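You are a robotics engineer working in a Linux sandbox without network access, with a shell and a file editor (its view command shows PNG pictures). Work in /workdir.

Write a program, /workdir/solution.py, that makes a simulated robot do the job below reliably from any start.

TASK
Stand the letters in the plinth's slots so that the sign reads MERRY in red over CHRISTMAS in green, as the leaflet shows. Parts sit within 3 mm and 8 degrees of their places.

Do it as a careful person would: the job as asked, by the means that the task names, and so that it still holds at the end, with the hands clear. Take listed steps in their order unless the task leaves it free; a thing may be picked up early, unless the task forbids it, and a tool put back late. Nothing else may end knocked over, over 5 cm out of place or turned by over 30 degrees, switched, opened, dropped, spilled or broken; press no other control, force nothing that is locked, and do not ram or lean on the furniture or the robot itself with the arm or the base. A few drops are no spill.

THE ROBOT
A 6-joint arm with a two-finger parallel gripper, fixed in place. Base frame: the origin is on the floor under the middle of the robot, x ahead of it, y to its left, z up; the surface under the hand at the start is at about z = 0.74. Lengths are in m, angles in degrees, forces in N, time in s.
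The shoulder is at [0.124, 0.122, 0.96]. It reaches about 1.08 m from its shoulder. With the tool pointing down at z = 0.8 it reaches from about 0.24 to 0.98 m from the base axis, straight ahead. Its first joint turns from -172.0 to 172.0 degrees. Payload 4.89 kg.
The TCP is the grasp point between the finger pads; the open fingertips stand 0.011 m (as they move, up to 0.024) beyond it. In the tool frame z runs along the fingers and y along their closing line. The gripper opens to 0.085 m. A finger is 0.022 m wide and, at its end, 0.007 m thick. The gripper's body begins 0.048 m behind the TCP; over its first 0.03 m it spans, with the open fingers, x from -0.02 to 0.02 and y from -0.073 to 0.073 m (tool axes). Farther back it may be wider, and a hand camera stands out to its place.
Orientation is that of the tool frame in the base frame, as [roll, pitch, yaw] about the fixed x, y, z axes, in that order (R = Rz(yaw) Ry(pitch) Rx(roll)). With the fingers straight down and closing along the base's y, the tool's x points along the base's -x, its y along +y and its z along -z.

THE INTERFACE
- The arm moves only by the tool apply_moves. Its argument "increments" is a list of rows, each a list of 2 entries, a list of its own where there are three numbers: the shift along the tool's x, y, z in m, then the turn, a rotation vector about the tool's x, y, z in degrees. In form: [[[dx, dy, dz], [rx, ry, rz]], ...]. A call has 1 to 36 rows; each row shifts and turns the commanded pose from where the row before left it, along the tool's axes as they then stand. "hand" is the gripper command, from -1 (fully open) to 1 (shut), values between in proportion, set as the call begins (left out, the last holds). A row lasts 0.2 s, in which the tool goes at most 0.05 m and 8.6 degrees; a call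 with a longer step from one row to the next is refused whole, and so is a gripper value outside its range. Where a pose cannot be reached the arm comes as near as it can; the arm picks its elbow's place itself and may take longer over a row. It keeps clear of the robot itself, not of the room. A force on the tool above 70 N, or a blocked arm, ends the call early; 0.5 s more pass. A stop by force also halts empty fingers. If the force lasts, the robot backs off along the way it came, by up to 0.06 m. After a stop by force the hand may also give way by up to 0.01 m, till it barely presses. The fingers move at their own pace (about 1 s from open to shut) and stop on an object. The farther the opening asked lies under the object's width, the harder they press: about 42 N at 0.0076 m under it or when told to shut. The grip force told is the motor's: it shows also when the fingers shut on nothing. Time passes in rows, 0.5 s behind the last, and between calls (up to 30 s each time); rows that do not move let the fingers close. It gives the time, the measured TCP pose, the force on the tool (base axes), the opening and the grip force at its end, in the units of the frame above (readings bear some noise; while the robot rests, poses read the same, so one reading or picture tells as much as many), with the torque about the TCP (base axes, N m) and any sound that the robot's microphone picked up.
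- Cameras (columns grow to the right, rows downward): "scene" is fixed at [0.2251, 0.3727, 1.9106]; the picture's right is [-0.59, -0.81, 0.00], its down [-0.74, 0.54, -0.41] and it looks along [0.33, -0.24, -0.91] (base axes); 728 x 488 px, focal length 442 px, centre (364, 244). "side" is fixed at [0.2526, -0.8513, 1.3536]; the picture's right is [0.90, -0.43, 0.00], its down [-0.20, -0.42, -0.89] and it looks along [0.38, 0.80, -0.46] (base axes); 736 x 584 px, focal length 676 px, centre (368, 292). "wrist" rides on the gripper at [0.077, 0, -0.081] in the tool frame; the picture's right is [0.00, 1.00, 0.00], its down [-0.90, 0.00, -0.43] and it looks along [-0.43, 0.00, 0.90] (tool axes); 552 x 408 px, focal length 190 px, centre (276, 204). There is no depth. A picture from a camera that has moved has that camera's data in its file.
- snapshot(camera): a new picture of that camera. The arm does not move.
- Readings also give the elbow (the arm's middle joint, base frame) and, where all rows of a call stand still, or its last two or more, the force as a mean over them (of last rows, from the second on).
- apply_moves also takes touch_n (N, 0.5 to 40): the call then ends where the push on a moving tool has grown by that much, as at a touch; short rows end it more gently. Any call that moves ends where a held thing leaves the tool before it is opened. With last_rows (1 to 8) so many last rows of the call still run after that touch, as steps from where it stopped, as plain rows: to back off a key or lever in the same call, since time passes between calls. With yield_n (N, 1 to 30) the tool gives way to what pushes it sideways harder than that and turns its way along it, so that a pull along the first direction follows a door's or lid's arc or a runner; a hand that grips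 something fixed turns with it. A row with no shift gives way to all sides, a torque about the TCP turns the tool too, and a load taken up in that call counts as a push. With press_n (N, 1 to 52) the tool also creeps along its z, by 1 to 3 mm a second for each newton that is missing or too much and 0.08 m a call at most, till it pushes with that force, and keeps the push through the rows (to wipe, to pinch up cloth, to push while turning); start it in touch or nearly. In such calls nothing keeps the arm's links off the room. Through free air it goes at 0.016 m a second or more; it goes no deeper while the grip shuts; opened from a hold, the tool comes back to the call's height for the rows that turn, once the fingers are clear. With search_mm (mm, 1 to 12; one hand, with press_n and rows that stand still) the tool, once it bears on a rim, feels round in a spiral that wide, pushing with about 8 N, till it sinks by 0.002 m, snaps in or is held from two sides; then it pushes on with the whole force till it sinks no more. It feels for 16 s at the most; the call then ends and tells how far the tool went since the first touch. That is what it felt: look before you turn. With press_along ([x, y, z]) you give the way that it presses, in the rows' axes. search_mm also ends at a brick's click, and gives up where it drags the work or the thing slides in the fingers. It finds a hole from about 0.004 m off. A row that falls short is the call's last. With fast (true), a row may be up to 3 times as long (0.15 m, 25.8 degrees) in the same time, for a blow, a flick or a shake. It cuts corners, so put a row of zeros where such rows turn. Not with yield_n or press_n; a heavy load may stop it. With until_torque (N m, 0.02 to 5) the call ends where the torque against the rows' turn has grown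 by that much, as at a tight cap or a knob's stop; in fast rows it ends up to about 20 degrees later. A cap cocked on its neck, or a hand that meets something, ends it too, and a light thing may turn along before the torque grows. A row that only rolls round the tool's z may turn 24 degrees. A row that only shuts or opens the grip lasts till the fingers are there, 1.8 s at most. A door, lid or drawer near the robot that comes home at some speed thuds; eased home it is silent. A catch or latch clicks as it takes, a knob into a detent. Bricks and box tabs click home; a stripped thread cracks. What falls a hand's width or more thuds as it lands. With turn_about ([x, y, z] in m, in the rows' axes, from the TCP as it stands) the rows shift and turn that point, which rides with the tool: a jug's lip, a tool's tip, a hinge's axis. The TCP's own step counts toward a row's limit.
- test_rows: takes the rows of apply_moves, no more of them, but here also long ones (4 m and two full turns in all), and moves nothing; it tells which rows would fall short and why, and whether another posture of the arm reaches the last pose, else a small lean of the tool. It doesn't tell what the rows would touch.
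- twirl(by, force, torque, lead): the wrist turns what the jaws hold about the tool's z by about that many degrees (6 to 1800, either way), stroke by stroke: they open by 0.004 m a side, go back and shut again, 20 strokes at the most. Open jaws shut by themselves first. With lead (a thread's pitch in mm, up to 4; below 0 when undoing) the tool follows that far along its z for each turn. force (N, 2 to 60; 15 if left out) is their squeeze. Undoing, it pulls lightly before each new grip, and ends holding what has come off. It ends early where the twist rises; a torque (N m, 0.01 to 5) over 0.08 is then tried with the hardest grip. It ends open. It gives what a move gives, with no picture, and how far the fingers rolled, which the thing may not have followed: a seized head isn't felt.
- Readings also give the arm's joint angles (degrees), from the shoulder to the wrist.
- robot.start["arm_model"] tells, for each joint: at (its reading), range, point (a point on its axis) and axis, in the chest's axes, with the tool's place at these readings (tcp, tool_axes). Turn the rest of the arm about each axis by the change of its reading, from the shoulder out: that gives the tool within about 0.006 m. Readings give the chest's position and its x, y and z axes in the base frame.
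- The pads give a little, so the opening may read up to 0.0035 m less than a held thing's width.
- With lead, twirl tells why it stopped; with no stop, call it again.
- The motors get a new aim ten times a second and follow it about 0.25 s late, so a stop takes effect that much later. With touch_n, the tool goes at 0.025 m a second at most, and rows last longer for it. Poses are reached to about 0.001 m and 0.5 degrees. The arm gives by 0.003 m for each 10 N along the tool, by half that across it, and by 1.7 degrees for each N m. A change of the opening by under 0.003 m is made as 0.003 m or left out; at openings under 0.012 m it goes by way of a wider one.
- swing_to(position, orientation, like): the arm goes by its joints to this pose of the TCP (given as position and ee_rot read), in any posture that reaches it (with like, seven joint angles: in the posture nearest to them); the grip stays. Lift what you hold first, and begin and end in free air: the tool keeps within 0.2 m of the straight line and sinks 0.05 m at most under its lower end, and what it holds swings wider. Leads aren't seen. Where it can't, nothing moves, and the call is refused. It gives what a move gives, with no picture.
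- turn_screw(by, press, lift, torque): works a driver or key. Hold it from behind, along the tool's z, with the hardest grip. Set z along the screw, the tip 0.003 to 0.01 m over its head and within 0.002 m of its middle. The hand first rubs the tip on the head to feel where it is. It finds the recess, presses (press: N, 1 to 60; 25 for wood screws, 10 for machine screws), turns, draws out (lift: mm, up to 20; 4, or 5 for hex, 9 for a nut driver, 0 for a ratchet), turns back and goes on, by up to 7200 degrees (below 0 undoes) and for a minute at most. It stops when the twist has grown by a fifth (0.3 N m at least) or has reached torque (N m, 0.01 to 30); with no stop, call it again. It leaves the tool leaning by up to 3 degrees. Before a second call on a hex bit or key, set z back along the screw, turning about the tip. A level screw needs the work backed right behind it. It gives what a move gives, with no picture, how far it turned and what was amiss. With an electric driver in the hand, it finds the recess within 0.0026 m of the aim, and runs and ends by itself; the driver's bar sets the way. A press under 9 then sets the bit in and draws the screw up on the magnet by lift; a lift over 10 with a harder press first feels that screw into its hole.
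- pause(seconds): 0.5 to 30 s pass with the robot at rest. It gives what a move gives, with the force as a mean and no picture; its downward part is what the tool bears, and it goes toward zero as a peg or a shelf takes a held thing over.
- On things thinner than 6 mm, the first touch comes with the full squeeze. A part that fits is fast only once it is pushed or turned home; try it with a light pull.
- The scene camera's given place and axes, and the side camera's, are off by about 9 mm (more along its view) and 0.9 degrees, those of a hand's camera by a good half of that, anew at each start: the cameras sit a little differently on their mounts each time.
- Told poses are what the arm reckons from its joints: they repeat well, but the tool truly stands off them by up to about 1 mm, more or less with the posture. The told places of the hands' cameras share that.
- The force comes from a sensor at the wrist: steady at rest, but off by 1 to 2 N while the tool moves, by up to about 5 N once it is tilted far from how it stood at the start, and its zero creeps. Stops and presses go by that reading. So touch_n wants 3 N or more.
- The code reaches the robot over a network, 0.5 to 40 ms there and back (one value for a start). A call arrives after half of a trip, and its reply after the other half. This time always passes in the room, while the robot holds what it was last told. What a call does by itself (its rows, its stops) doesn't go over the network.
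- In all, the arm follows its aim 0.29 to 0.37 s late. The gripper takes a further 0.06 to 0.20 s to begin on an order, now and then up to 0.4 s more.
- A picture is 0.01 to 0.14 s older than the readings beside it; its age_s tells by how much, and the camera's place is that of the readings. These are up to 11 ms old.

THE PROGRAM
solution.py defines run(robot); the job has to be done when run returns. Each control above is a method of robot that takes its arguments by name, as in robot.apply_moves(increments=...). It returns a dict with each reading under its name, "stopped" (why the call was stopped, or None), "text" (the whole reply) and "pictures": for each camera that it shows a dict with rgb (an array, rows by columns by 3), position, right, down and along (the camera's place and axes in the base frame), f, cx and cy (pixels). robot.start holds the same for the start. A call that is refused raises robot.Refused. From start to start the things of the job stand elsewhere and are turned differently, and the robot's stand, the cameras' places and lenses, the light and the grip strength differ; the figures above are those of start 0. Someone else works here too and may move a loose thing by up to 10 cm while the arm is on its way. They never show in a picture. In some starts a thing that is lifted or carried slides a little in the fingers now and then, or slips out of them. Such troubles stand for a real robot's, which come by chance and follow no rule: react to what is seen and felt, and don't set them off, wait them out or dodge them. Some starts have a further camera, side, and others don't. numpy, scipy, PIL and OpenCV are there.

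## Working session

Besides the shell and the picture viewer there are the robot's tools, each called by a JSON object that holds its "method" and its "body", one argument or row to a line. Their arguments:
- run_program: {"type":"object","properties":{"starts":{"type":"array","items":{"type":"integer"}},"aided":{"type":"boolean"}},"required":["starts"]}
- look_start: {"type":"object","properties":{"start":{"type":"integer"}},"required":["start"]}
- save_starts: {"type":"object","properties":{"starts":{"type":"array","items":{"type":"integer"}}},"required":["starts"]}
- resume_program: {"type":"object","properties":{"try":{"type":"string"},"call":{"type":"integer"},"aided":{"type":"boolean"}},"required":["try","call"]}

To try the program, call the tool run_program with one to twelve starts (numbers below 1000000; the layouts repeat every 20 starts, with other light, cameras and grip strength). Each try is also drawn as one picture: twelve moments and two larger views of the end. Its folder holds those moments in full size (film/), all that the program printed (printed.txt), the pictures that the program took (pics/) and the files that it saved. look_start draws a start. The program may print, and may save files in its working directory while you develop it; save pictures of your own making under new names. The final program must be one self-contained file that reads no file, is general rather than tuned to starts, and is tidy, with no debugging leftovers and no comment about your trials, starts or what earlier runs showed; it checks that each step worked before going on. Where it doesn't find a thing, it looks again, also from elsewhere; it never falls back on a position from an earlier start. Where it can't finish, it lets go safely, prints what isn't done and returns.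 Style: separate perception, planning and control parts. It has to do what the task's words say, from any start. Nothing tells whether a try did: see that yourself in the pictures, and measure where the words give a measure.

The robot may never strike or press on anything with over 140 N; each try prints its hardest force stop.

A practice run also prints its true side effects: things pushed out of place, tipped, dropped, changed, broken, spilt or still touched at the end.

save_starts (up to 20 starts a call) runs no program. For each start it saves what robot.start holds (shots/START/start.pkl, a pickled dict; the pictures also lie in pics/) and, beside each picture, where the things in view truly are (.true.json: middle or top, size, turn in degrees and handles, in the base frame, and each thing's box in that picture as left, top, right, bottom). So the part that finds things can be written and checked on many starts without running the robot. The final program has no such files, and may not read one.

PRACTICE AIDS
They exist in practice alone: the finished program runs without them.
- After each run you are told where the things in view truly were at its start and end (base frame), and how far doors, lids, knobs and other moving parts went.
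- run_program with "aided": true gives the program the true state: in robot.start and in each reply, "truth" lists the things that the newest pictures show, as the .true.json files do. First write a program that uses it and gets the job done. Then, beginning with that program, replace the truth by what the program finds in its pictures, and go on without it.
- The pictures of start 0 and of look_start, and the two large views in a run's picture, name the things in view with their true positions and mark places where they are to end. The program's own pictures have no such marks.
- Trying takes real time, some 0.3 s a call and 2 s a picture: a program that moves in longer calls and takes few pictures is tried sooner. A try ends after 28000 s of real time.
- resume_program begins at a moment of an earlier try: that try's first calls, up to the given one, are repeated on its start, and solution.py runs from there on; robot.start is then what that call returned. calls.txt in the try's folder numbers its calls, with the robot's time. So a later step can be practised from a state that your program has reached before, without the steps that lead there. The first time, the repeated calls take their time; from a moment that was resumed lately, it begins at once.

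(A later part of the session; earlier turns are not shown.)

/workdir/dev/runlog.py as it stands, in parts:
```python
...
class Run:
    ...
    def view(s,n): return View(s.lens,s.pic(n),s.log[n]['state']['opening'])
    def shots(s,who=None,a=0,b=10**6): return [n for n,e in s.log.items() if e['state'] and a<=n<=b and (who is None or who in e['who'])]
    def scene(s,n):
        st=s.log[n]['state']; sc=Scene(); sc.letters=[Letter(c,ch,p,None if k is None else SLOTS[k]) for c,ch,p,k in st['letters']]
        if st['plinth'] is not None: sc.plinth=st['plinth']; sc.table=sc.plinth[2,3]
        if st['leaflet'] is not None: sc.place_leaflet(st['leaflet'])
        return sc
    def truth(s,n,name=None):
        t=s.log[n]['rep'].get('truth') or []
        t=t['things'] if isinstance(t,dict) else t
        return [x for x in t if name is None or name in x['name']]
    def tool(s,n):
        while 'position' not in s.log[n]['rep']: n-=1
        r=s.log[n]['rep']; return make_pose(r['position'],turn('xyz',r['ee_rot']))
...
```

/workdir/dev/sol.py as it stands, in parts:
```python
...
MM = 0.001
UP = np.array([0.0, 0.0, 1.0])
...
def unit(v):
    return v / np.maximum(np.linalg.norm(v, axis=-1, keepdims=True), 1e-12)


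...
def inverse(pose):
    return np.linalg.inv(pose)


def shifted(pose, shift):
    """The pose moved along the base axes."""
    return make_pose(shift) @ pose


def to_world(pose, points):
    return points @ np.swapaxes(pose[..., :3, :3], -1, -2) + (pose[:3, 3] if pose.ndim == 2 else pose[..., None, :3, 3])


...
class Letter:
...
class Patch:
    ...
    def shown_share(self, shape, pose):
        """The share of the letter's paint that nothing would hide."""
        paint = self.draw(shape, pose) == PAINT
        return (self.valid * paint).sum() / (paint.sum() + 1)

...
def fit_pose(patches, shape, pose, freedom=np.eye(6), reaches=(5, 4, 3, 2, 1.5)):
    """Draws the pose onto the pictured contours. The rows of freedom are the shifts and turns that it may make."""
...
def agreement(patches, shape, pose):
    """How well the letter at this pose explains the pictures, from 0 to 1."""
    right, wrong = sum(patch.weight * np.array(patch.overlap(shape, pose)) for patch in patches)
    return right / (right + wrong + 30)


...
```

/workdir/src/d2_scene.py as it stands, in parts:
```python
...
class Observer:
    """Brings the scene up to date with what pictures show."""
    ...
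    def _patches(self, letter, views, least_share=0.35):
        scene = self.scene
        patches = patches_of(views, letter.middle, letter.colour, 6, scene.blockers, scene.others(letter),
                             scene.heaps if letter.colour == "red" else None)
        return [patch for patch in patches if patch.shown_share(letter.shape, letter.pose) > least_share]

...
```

View /workdir/viz/a.png.png

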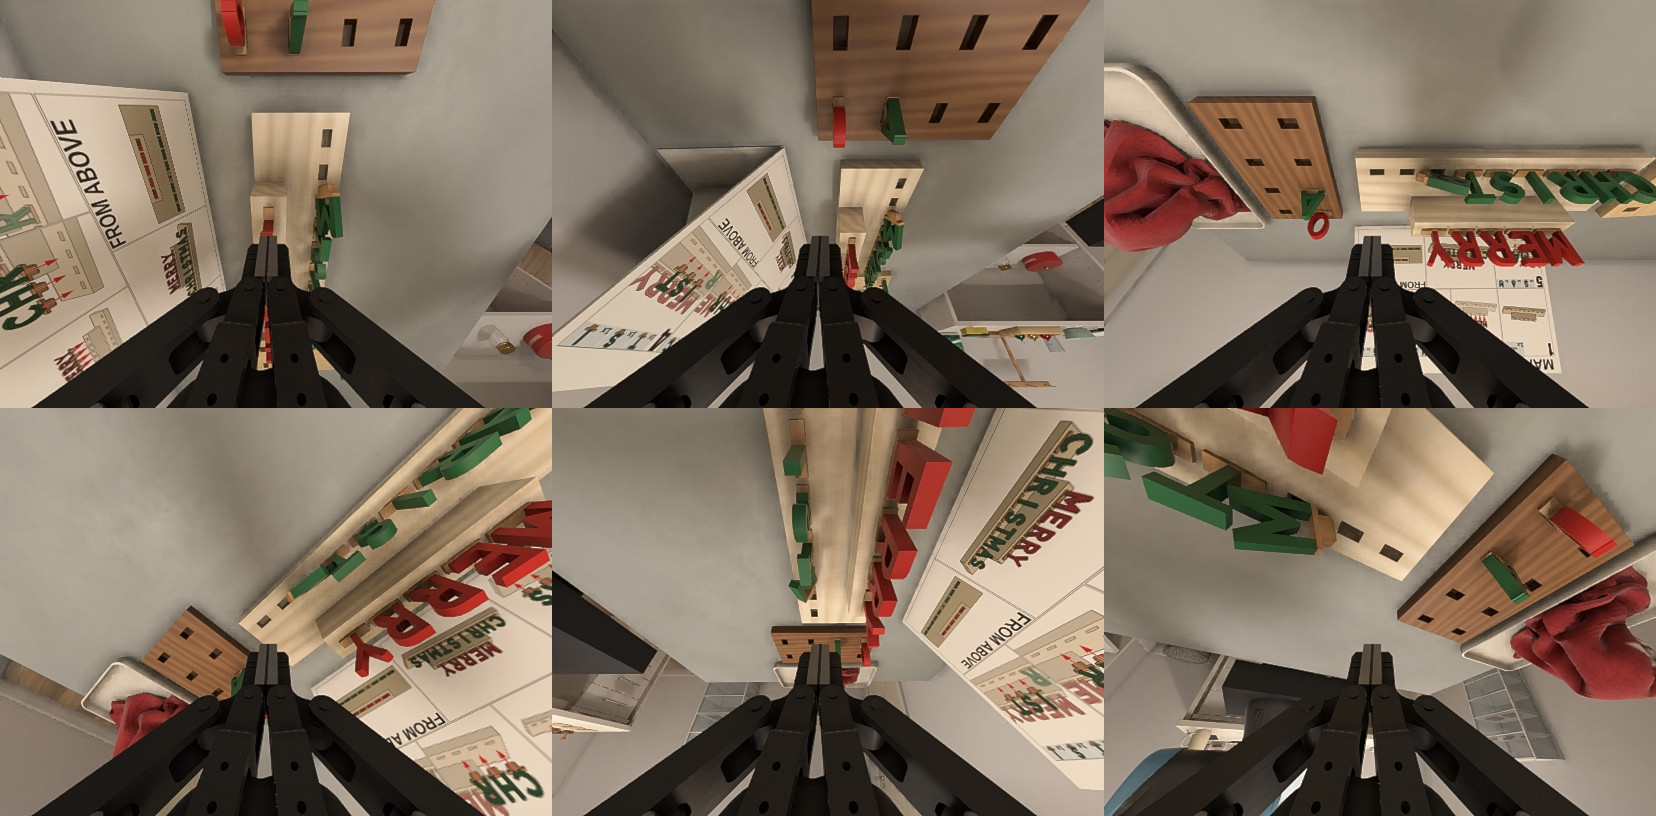

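```bash
cd /workdir/dev; export OMP_NUM_THREADS=1 OPENBLAS_NUM_THREADS=1; rm ../viz/a.png.png; cat > t17.py <<'EOF'
# things that moved while not in the hand
from runlog import *
for name in sys.argv[1:]:
    R=Run(name); last={}
    for n in R.shots():
        e=R.log[n]; tool=R.tool(n)[:3,3]; T=R.truth(n)
        names=Counter(t['name'] for t in T)
        for t in T:
            if 'centre' not in t: continue
            c=np.array(t['centre']); L=last.setdefault(t['name'],[])
            cap=2 if t['name'] in('red letter r','green letter s') else 1
            d=[np.linalg.norm(c-x[0]) for x in L]
            if d and min(d)<0.003: k=int(np.argmin(d)); L[k]=(c,n,t); continue
            if len(L)<cap: L.append((c,n,t)); continue
            h=e['state']['held']
            k=int(np.argmin([np.linalg.norm(x[0]-c) for x in L])) if cap==1 else int(np.argmin([x[1] for x in L]))
            held=any(R.log[m]['state']['held'] and f"{R.log[m]['state']['held'][0]} letter {R.log[m]['state']['held'][1].lower()}"==t['name'] for m in R.shots(None,L[k][1]-25,n))
            if not held and cap==1: print(name,t['name'],L[k][1],'->',n,L[k][0],c,L[k][2].get('yaw'),t.get('yaw'),e['who'][1:4])
            L[k]=(c,n,t)
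EOF
python t17.py 010_start{1,2,3,4,5,6} 011_start{7,8,9,10,11,12,13} 008_start14 009_start0
cat > t18.py <<'EOF'
from runlog import *
def tl(R,n,c,ch,near):
    t=R.truth(n,f'{c} letter {ch.lower()}'); t=[x for x in t if np.linalg.norm(np.array(x['centre'])-near)<0.04]
    return t[0] if t else None
E=[]
for name in sys.argv[1:]:
  R=Run(name)
  for n in R.shots():
    e=R.log[n]; h=e['state']['held']
    if not h: continue
    c,ch,g,w,seen=h; tool=R.tool(n); P=tool@inverse(g); mid=to_world(P,np.array([0,0,0.0365])); t=tl(R,n,c,ch,mid)
    V=R.view(n); sc=R.scene(n); O=Observer(sc); L=Letter(c,ch,V.tool@inverse(g))
    pt=O._patches(L,[V],0.1)
    if t is None: continue
    d=(np.array(t['centre'])-mid)*1000
    if not pt: print(name,n,ch,'nopatch'); continue
    down=unit(-UP+V.tool[2,1]*V.tool[:3,1])
    zs=np.arange(-4,21,1.0); a=[agreement(pt,L.shape,shifted(L.pose,z*MM*down)) for z in zs]; z=zs[np.argmax(a)]
    pose=fit_pose(pt,L.shape,shifted(L.pose,z*MM*down),np.r_[down,0,0,0][None],(2,1.5,1)); z=(pose[:3,3]-L.pose[:3,3])@down/MM; s=agreement(pt,L.shape,pose)
    if e['who'][1]=='_take': z0,d0,s0=z,d@down,s
    else:
        E.append([z-z0-(d@down-d0),s-s0,s])
        if abs(z-z0)>1.5 or abs(d@down-d0)>1.5 or s<s0-0.12: print(name,n,c[0]+ch,f'w{w*1000:.0f} z0 {z0:.1f} z {z:.1f} true {d@down-d0:.1f} s {s0:.2f} {s:.2f} share {pt[0].shown_share(L.shape,L.pose):.2f}')
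E=np.array(E); print(len(E),np.median(E,0),E.std(0),np.percentile(E,[1,5,95,99],axis=0))
EOF
(python t18.py 010_start{1,2,3,4,5,6} > /tmp/a.txt & python t18.py 011_start{7,8,9,11,12,13} > /tmp/b.txt; wait; cat /tmp/a.txt /tmp/b.txt)
```

```text
010_start5 red letter m 195 -> 202 [0.723 0.354 0.844] [0.719 0.354 0.844] 90.0 91.0 ['_visit', 'inspect', '_advance']
010_start5 red letter e 195 -> 202 [0.723 0.308 0.844] [0.72  0.308 0.844] -90.0 -89.0 ['_visit', 'inspect', '_advance']
010_start6 red letter e 364 -> 374 [0.674 0.156 0.844] [0.677 0.156 0.844] -89.0 -89.0 ['_visit', 'inspect', '_advance']
010_start6 red letter y 364 -> 374 [0.674 0.018 0.844] [0.68  0.018 0.844] -89.0 -89.0 ['_visit', 'inspect', '_advance']
010_start6 green letter i 364 -> 374 [0.598 0.156 0.788] [0.601 0.154 0.788] 90.0 91.0 ['_visit', 'inspect', '_advance']
010_start6 green letter t 364 -> 374 [0.598 0.064 0.788] [0.603 0.062 0.788] 90.0 91.0 ['_visit', 'inspect', '_advance']
010_start6 stepped sign plinth 364 -> 374 [0.634 0.11  0.781] [0.638 0.109 0.781] -90.0 -89.0 ['_visit', 'inspect', '_advance']
010_start1 109 rE w12 z0 -2.5 z -0.6 true 0.6 s 0.97 0.93 share 0.33
010_start1 111 rE w12 z0 -2.5 z -0.5 true 0.4 s 0.97 0.87 share 0.25
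010_start1 130 rR w12 z0 -0.2 z 0.5 true -0.3 s 0.97 0.74 share 0.19
010_start1 151 rR w12 z0 1.3 z -0.5 true -0.0 s 0.93 0.95 share 0.64
010_start1 153 rR w12 z0 1.3 z -0.3 true 0.1 s 0.93 0.96 share 0.64
010_start1 221 gH w33 z0 0.4 z -2.3 true -0.8 s 0.89 0.94 share 0.90
010_start1 282 I nopatch
010_start1 284 gI w12 z0 4.6 z -0.9 true 0.2 s 0.83 0.85 share 0.11
010_start1 328 T nopatch
010_start1 350 gM w12 z0 -0.2 z 0.6 true -0.1 s 0.97 0.85 share 0.23
010_start1 371 gA w12 z0 -1.0 z 1.4 true -0.6 s 0.69 0.68 share 0.19
010_start1 392 S nopatch
010_start2 109 rE w12 z0 1.9 z 0.9 true -0.8 s 0.93 0.76 share 0.27
010_start2 130 rR w12 z0 1.6 z 2.6 true -0.6 s 0.93 0.54 share 0.12
010_start2 151 R nopatch
010_start2 172 Y nopatch
010_start2 174 rY w12 z0 1.4 z 1.5 true 0.7 s 0.94 0.76 share 0.11
010_start2 193 gC w12 z0 3.6 z 1.5 true -0.5 s 0.91 0.91 share 0.66
010_start2 235 gR w12 z0 1.7 z 1.2 true -0.5 s 0.90 0.70 share 0.16
010_start2 256 I nopatch
010_start2 258 gI w12 z0 2.3 z -0.3 true 0.1 s 0.87 0.79 share 0.13
010_start2 278 gS w12 z0 -0.5 z -0.8 true 0.0 s 0.80 0.67 share 0.20
010_start2 280 gS w12 z0 -0.5 z -3.8 true -0.1 s 0.80 0.82 share 0.39
010_start2 299 T nopatch
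010_start2 301 gT w12 z0 1.1 z 0.6 true -0.2 s 0.95 0.82 share 0.17
010_start2 320 gM w12 z0 0.0 z -1.1 true 0.1 s 0.91 0.71 share 0.20
010_start2 322 gM w12 z0 0.0 z -3.1 true 0.8 s 0.91 0.87 share 0.36
010_start2 341 gA w12 z0 0.1 z 0.2 true -0.3 s 0.91 0.51 share 0.13
010_start2 343 gA w12 z0 0.1 z -3.2 true -0.4 s 0.91 0.81 share 0.28
010_start2 362 S nopatch
010_start2 364 gS w12 z0 1.7 z -0.3 true -0.0 s 0.90 0.80 share 0.18
010_start3 87 rM w12 z0 -0.2 z 2.9 true -0.5 s 0.95 0.94 share 0.71
010_start3 129 rR w12 z0 1.5 z 1.6 true -0.8 s 0.96 0.57 share 0.11
010_start3 131 rR w12 z0 1.5 z 3.0 true -0.6 s 0.96 0.87 share 0.23
010_start3 150 R nopatch
010_start3 171 Y nopatch
010_start3 173 Y nopatch
010_start3 235 gR w12 z0 19.0 z -0.0 true 0.5 s 0.80 0.71 share 0.15
010_start3 237 gR w12 z0 19.0 z 1.0 true 0.8 s 0.80 0.87 share 0.27
010_start3 256 I nopatch
010_start3 258 gI w12 z0 1.6 z -0.2 true -1.0 s 0.92 0.85 share 0.12
010_start3 281 S nopatch
010_start3 302 T nopatch
010_start3 304 gT w12 z0 -0.2 z -0.2 true -0.5 s 0.94 0.76 share 0.16
010_start3 363 A nopatch
010_start3 365 gA w12 z0 0.3 z -2.1 true -0.4 s 0.93 0.87 share 0.27
010_start3 384 S nopatch
010_start4 129 rR w12 z0 -0.8 z 0.6 true 0.2 s 0.98 0.70 share 0.11
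010_start4 226 rR w12 z0 -0.1 z 5.2 true 1.1 s 0.93 0.90 share 0.57
010_start4 228 rR w12 z0 -0.1 z 3.4 true 1.0 s 0.93 0.84 share 0.27
010_start4 248 Y nopatch
010_start4 250 rY w12 z0 -1.3 z -1.9 true 0.7 s 0.93 0.79 share 0.10
010_start4 312 gR w12 z0 17.7 z -0.9 true 0.8 s 0.81 0.80 share 0.16
010_start4 314 gR w12 z0 17.7 z -1.4 true 0.4 s 0.81 0.92 share 0.27
010_start4 334 gI w12 z0 -2.9 z -3.7 true -0.7 s 0.84 0.71 share 0.48
010_start4 336 gI w12 z0 -2.9 z -3.5 true -0.1 s 0.84 0.72 share 0.65
010_start4 355 S nopatch
010_start4 377 T nopatch
010_start4 399 gM w12 z0 -0.8 z -1.3 true -0.2 s 0.94 0.80 share 0.19
010_start4 420 A nopatch
010_start4 422 gA w12 z0 1.3 z -0.5 true -0.5 s 0.94 0.91 share 0.28
010_start4 442 S nopatch
010_start5 130 rR w12 z0 1.8 z 1.7 true -1.0 s 0.95 0.73 share 0.17
010_start5 151 rR w12 z0 -0.6 z 0.5 true -0.8 s 0.93 0.63 share 0.11
010_start5 172 Y nopatch
010_start5 174 rY w12 z0 -0.1 z -1.5 true -0.0 s 0.94 0.79 share 0.12
010_start5 259 I nopatch
010_start5 261 gI w12 z0 3.9 z -1.7 true -0.0 s 0.76 0.81 share 0.12
010_start5 280 S nopatch
010_start5 301 T nopatch
010_start5 324 gM w12 z0 1.1 z -1.3 true -0.8 s 0.89 0.78 share 0.19
010_start5 326 gM w12 z0 1.1 z -0.4 true -0.7 s 0.89 0.89 share 0.36
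010_start5 345 A nopatch
010_start5 347 gA w12 z0 3.5 z -4.1 true -0.7 s 0.84 0.84 share 0.26
010_start5 385 S nopatch
010_start6 110 rE w12 z0 0.6 z -1.0 true -0.9 s 0.93 0.85 share 0.24
010_start6 129 rR w12 z0 2.1 z 1.0 true -1.1 s 0.86 0.62 share 0.11
010_start6 150 R nopatch
010_start6 172 Y nopatch
010_start6 211 H nopatch
010_start6 214 H nopatch
010_start6 216 H nopatch
010_start6 233 R nopatch
010_start6 237 R nopatch
010_start6 256 gR w12 z0 -0.1 z -0.5 true -0.6 s 0.91 0.67 share 0.16
010_start6 277 I nopatch
010_start6 279 I nopatch
010_start6 298 S nopatch
010_start6 300 gS w12 z0 0.5 z -1.1 true -0.9 s 0.88 0.86 share 0.31
010_start6 319 T nopatch
010_start6 362 A nopatch
010_start6 390 S nopatch
135 [-0.0307 -0.051   0.8566] [3.6122 0.0944 0.0867] [[-19.4605  -0.388    0.5523]
 [ -4.4471  -0.2304   0.6768]
 [  1.9905   0.0824   0.9479]
 [  3.4344   0.1169   0.9627]]
011_start7 129 rR w12 z0 -1.8 z -0.8 true -0.1 s 0.95 0.63 share 0.10
011_start7 150 R nopatch
011_start7 171 Y nopatch
011_start7 173 Y nopatch
011_start7 234 gR w12 z0 -0.6 z 0.0 true 0.1 s 0.97 0.82 share 0.13
011_start7 255 I nopatch
011_start7 276 S nopatch
011_start7 297 T nopatch
011_start7 318 M nopatch
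011_start7 339 A nopatch
011_start7 360 S nopatch
011_start8 130 rR w12 z0 0.6 z 0.8 true -0.7 s 0.89 0.76 share 0.10
011_start8 151 R nopatch
011_start8 173 Y nopatch
011_start8 258 I nopatch
011_start8 260 gI w12 z0 2.0 z -0.6 true -1.0 s 0.86 0.84 share 0.12
011_start8 279 S nopatch
011_start8 301 T nopatch
011_start8 322 gM w12 z0 0.9 z 2.7 true -0.6 s 0.88 0.85 share 0.20
011_start8 324 gM w12 z0 0.9 z 3.0 true -0.5 s 0.88 0.94 share 0.36
011_start8 343 A nopatch
011_start8 364 S nopatch
011_start9 151 rR w12 z0 -2.4 z -4.9 true -0.1 s 0.91 0.93 share 0.64
011_start9 153 rR w12 z0 -2.4 z -4.9 true -0.0 s 0.91 0.94 share 0.69
011_start9 258 gI w12 z0 1.5 z -0.5 true -0.6 s 0.91 0.87 share 0.16
011_start9 323 gM w12 z0 1.9 z 4.3 true -0.0 s 0.94 0.90 share 0.36
011_start11 130 rR w12 z0 2.0 z 1.9 true -0.3 s 0.93 0.80 share 0.18
011_start11 132 rR w12 z0 2.0 z 4.0 true -0.3 s 0.93 0.94 share 0.23
011_start11 185 rR w73 z0 -10.6 z -7.4 true 1.4 s 0.78 0.80 share 0.95
011_start11 204 rR w32 z0 1.3 z -8.5 true -0.5 s 0.97 0.84 share 0.92
011_start11 222 rR w12 z0 0.9 z 0.7 true 0.3 s 0.97 0.82 share 0.13
011_start11 243 Y nopatch
011_start11 245 rY w12 z0 0.7 z 1.2 true -1.3 s 0.97 0.84 share 0.12
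011_start11 269 gC w12 z0 4.0 z 2.1 true 0.1 s 0.88 0.96 share 0.67
011_start11 271 gC w12 z0 4.0 z 2.1 true -0.7 s 0.88 0.95 share 0.67
011_start11 308 R nopatch
011_start11 311 R nopatch
011_start11 313 R nopatch
011_start11 332 I nopatch
011_start11 334 gI w12 z0 1.2 z 1.4 true -1.1 s 0.97 0.82 share 0.10
011_start11 353 S nopatch
011_start11 355 gS w12 z0 1.2 z 8.6 true 9.1 s 0.96 0.92 share 0.31
011_start11 385 T nopatch
011_start11 407 gM w12 z0 3.9 z 1.7 true -1.0 s 0.78 0.92 share 0.20
011_start11 409 gM w12 z0 3.9 z 1.9 true -0.9 s 0.78 0.96 share 0.34
011_start12 88 M nopatch
011_start12 90 M nopatch
011_start12 109 rE w12 z0 -1.6 z -0.6 true -0.6 s 0.91 0.76 share 0.68
011_start12 130 rR w12 z0 0.7 z 2.3 true -0.4 s 0.98 0.65 share 0.12
011_start12 132 rR w12 z0 0.7 z 3.7 true 0.1 s 0.98 0.89 share 0.24
011_start12 152 R nopatch
011_start12 154 rR w12 z0 -0.5 z 2.1 true -0.0 s 0.97 0.88 share 0.24
011_start12 173 Y nopatch
011_start12 175 Y nopatch
011_start12 238 gR w12 z0 -3.4 z -0.9 true 0.0 s 0.94 0.67 share 0.15
011_start12 259 gI w73 z0 -4.2 z 0.0 true 0.1 s 0.48 0.90 share 0.94
011_start12 277 gI w8 z0 1.4 z -0.8 true 0.3 s 0.82 0.74 share 0.49
011_start12 295 I nopatch
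011_start12 297 gI w12 z0 -0.1 z -3.1 true -0.9 s 0.84 0.81 share 0.12
011_start12 317 S nopatch
011_start12 338 T nopatch
011_start12 340 gT w12 z0 -2.1 z -4.3 true -0.2 s 0.89 0.89 share 0.26
011_start12 383 gA w12 z0 3.8 z -1.9 true -0.4 s 0.85 0.49 share 0.12
011_start12 385 gA w12 z0 3.8 z -3.2 true -0.3 s 0.85 0.83 share 0.28
011_start12 405 S nopatch
011_start12 407 gS w12 z0 -1.4 z -1.9 true -0.2 s 0.92 0.79 share 0.18
011_start13 128 rE w12 z0 -0.7 z 1.0 true 0.3 s 0.92 0.82 share 0.26
011_start13 147 rR w12 z0 -0.8 z -0.0 true -0.1 s 0.96 0.65 share 0.10
011_start13 169 R nopatch
011_start13 190 Y nopatch
011_start13 211 gC w12 z0 3.1 z 5.0 true -0.5 s 0.96 0.96 share 0.57
011_start13 213 gC w12 z0 3.1 z 5.7 true -0.1 s 0.96 0.95 share 0.57
011_start13 255 gR w12 z0 1.1 z 1.2 true 0.2 s 0.94 0.79 share 0.15
011_start13 276 I nopatch
011_start13 297 S nopatch
011_start13 318 T nopatch
011_start13 360 A nopatch
011_start13 399 S nopatch
136 [ 0.4718 -0.0209  0.9006] [1.6307 0.0925 0.0731] [[-6.1925 -0.3236  0.6387]
 [-2.051  -0.151   0.7602]
 [ 2.3919  0.0897  0.9594]
 [ 2.7818  0.1617  0.9663]]Traceback (most recent call last):
  File "/workdir/dev/t17.py", line 4, in <module>
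    R=Run(name); last={}
  File "/workdir/dev/runlog.py", line 10, in __init__
    s.file=dict(zip([0]+shots,files)); assert len(files)==len(shots)+1,(len(files),len(shots))
                                              ^^^^^^^^^^^^^^^^^^^^^^^^
AssertionError: (15, 15)
```

```bash
cd /workdir/dev; export OMP_NUM_THREADS=1 OPENBLAS_NUM_THREADS=1; head -c 900 ../runs/010_start4/printed.txt; echo; python - <<'EOF'
from runlog import *
for name in ['010_start%d'%i for i in range(1,7)]+['011_start%d'%i for i in (7,8,9,11,12,13)]:
  R=Run(name)
  for nm in ('red letter r','green letter s'):
    seen=[]
    for n in R.shots():
        if R.log[n]['state']['held']: continue
        for t in R.truth(n,nm):
            c=np.array(t['centre'])
            if all(np.linalg.norm(c-x[1])>0.003 for x in seen): seen.append((n,c,t['tilt']))
    if len(seen)!=4: print(name,nm,[(n,list(c),t) for n,c,t in seen])
EOF
```

```text
[77] red M>slot F0 d-0.4,-1.6,1.8; [98] red E>slot F0 d-2.2,-0.9,0.4; [119] red R>slot F0 d-1.2,-0.8,0.8; [140] red R>table F34; Trying again: the red R has moved.

  [172] STOP _take in row 11: the force on the tool changed by as much as was ask
[168] red R>table F32; Trying again: the red R could not be picked up.
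[198] red R>table F11 d0.6,-0.2,-0.5; [216] red R>slot F49 d-0.4,0.5,0.4; [237] red Y>slot F0 d-0.1,0.2,0.4; [259] green C>slot F0 d-2.4,0.8,0.4; [280] green H>slot F0 d-1.1,-0.2,0.9; [301] green R>slot F0 d-1.0,-1.7,0.6; [323] green I>slot F30 d-3.8,-0.8,0.9; [345] green S>slot F15 d-0.8,-1.4,0.5; [366] green T>slot F0 d0.4,-0.7,0.9; [388] green M>slot F0 d-3.6,0.2,0.9; [410] green A>slot F0 d-3.3,0.6,0.4; [431] green S>slot F0 d-3.1,-0.4,0.5; The sign reads MERRY CHRISTMAS.
calls 473 cpu 46 t 979.2

010_start2 red letter r [(3, [np.float64(0.487), np.float64(-0.06), np.float64(0.776)], 0), (3, [np.float64(0.772), np.float64(-0.203), np.float64(0.776)], 0), (139, [np.float64(0.674), np.float64(0.061), np.float64(0.844)], 0), (160, [np.float64(0.672), np.float64(0.014), np.float64(0.844)], 0), (244, [np.float64(0.671), np.float64(0.06), np.float64(0.844)], 0)]
010_start3 red letter r [(3, [np.float64(0.626), np.float64(0.088), np.float64(0.776)], 0), (3, [np.float64(0.874), np.float64(-0.18), np.float64(0.776)], 0), (138, [np.float64(0.774), np.float64(0.16), np.float64(0.844)], 0), (159, [np.float64(0.774), np.float64(0.114), np.float64(0.844)], 0), (436, [np.float64(0.771), np.float64(0.113), np.float64(0.844)], 0)]
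010_start4 red letter r [(3, [np.float64(0.474), np.float64(0.077), np.float64(0.776)], 0), (3, [np.float64(0.5), np.float64(-0.179), np.float64(0.759)], 94), (138, [np.float64(0.673), np.float64(0.209), np.float64(0.844)], 0), (214, [np.float64(0.358), np.float64(0.267), np.float64(0.759)], 94), (235, [np.float64(0.674), np.float64(0.163), np.float64(0.844)], 0)]
010_start5 red letter r [(3, [np.float64(0.53), np.float64(0.162), np.float64(0.776)], 0), (3, [np.float64(0.952), np.float64(-0.07), np.float64(0.776)], 0), (139, [np.float64(0.723), np.float64(0.261), np.float64(0.844)], 0), (160, [np.float64(0.723), np.float64(0.216), np.float64(0.844)], 0), (223, [np.float64(0.72), np.float64(0.262), np.float64(0.844)], 0)]
010_start5 green letter s [(3, [np.float64(0.547), np.float64(0.383), np.float64(0.776)], 0), (3, [np.float64(0.882), np.float64(0.524), np.float64(0.776)], 0), (289, [np.float64(0.645), np.float64(0.261), np.float64(0.788)], 0), (372, [np.float64(0.361), np.float64(0.264), np.float64(0.776)], 0), (394, [np.float64(0.647), np.float64(0.076), np.float64(0.788)], 0)]
010_start6 red letter r [(3, [np.float64(0.532), np.float64(0.035), np.float64(0.776)], 0), (3, [np.float64(0.569), np.float64(-0.245), np.float64(0.782)], 0), (138, [np.float64(0.674), np.float64(0.11), np.float64(0.844)], 0), (159, [np.float64(0.674), np.float64(0.064), np.float64(0.844)], 0), (374, [np.float64(0.679), np.float64(0.064), np.float64(0.844)], 0), (374, [np.float64(0.678), np.float64(0.11), np.float64(0.844)], 0)]
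010_start6 green letter s [(3, [np.float64(0.746), np.float64(0.004), np.float64(0.776)], 0), (3, [np.float64(0.773), np.float64(0.466), np.float64(0.776)], 0), (307, [np.float64(0.598), np.float64(0.11), np.float64(0.788)], 0), (374, [np.float64(0.602), np.float64(0.108), np.float64(0.788)], 0), (399, [np.float64(0.606), np.float64(-0.076), np.float64(0.788)], 0)]
011_start11 red letter r [(3, [np.float64(0.502), np.float64(-0.223), np.float64(0.776)], 0), (3, [np.float64(0.584), np.float64(-0.406), np.float64(0.782)], 0), (139, [np.float64(0.674), np.float64(-0.04), np.float64(0.844)], 0), (153, [np.float64(0.625), np.float64(-0.095), np.float64(0.772)], 90), (191, [np.float64(0.421), np.float64(-0.148), np.float64(0.746)], 90), (210, [np.float64(0.42), np.float64(-0.153), np.float64(0.776)], 0), (231, [np.float64(0.674), np.float64(-0.085), np.float64(0.844)], 0)]
011_start13 green letter s [(3, [np.float64(0.833), np.float64(0.338), np.float64(0.776)], 0), (3, [np.float64(0.949), np.float64(0.424), np.float64(0.776)], 0), (306, [np.float64(0.698), np.float64(0.16), np.float64(0.788)], 0), (387, [np.float64(0.419), np.float64(0.162), np.float64(0.776)], 0), (408, [np.float64(0.698), np.float64(-0.024), np.float64(0.788)], 0)]
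```

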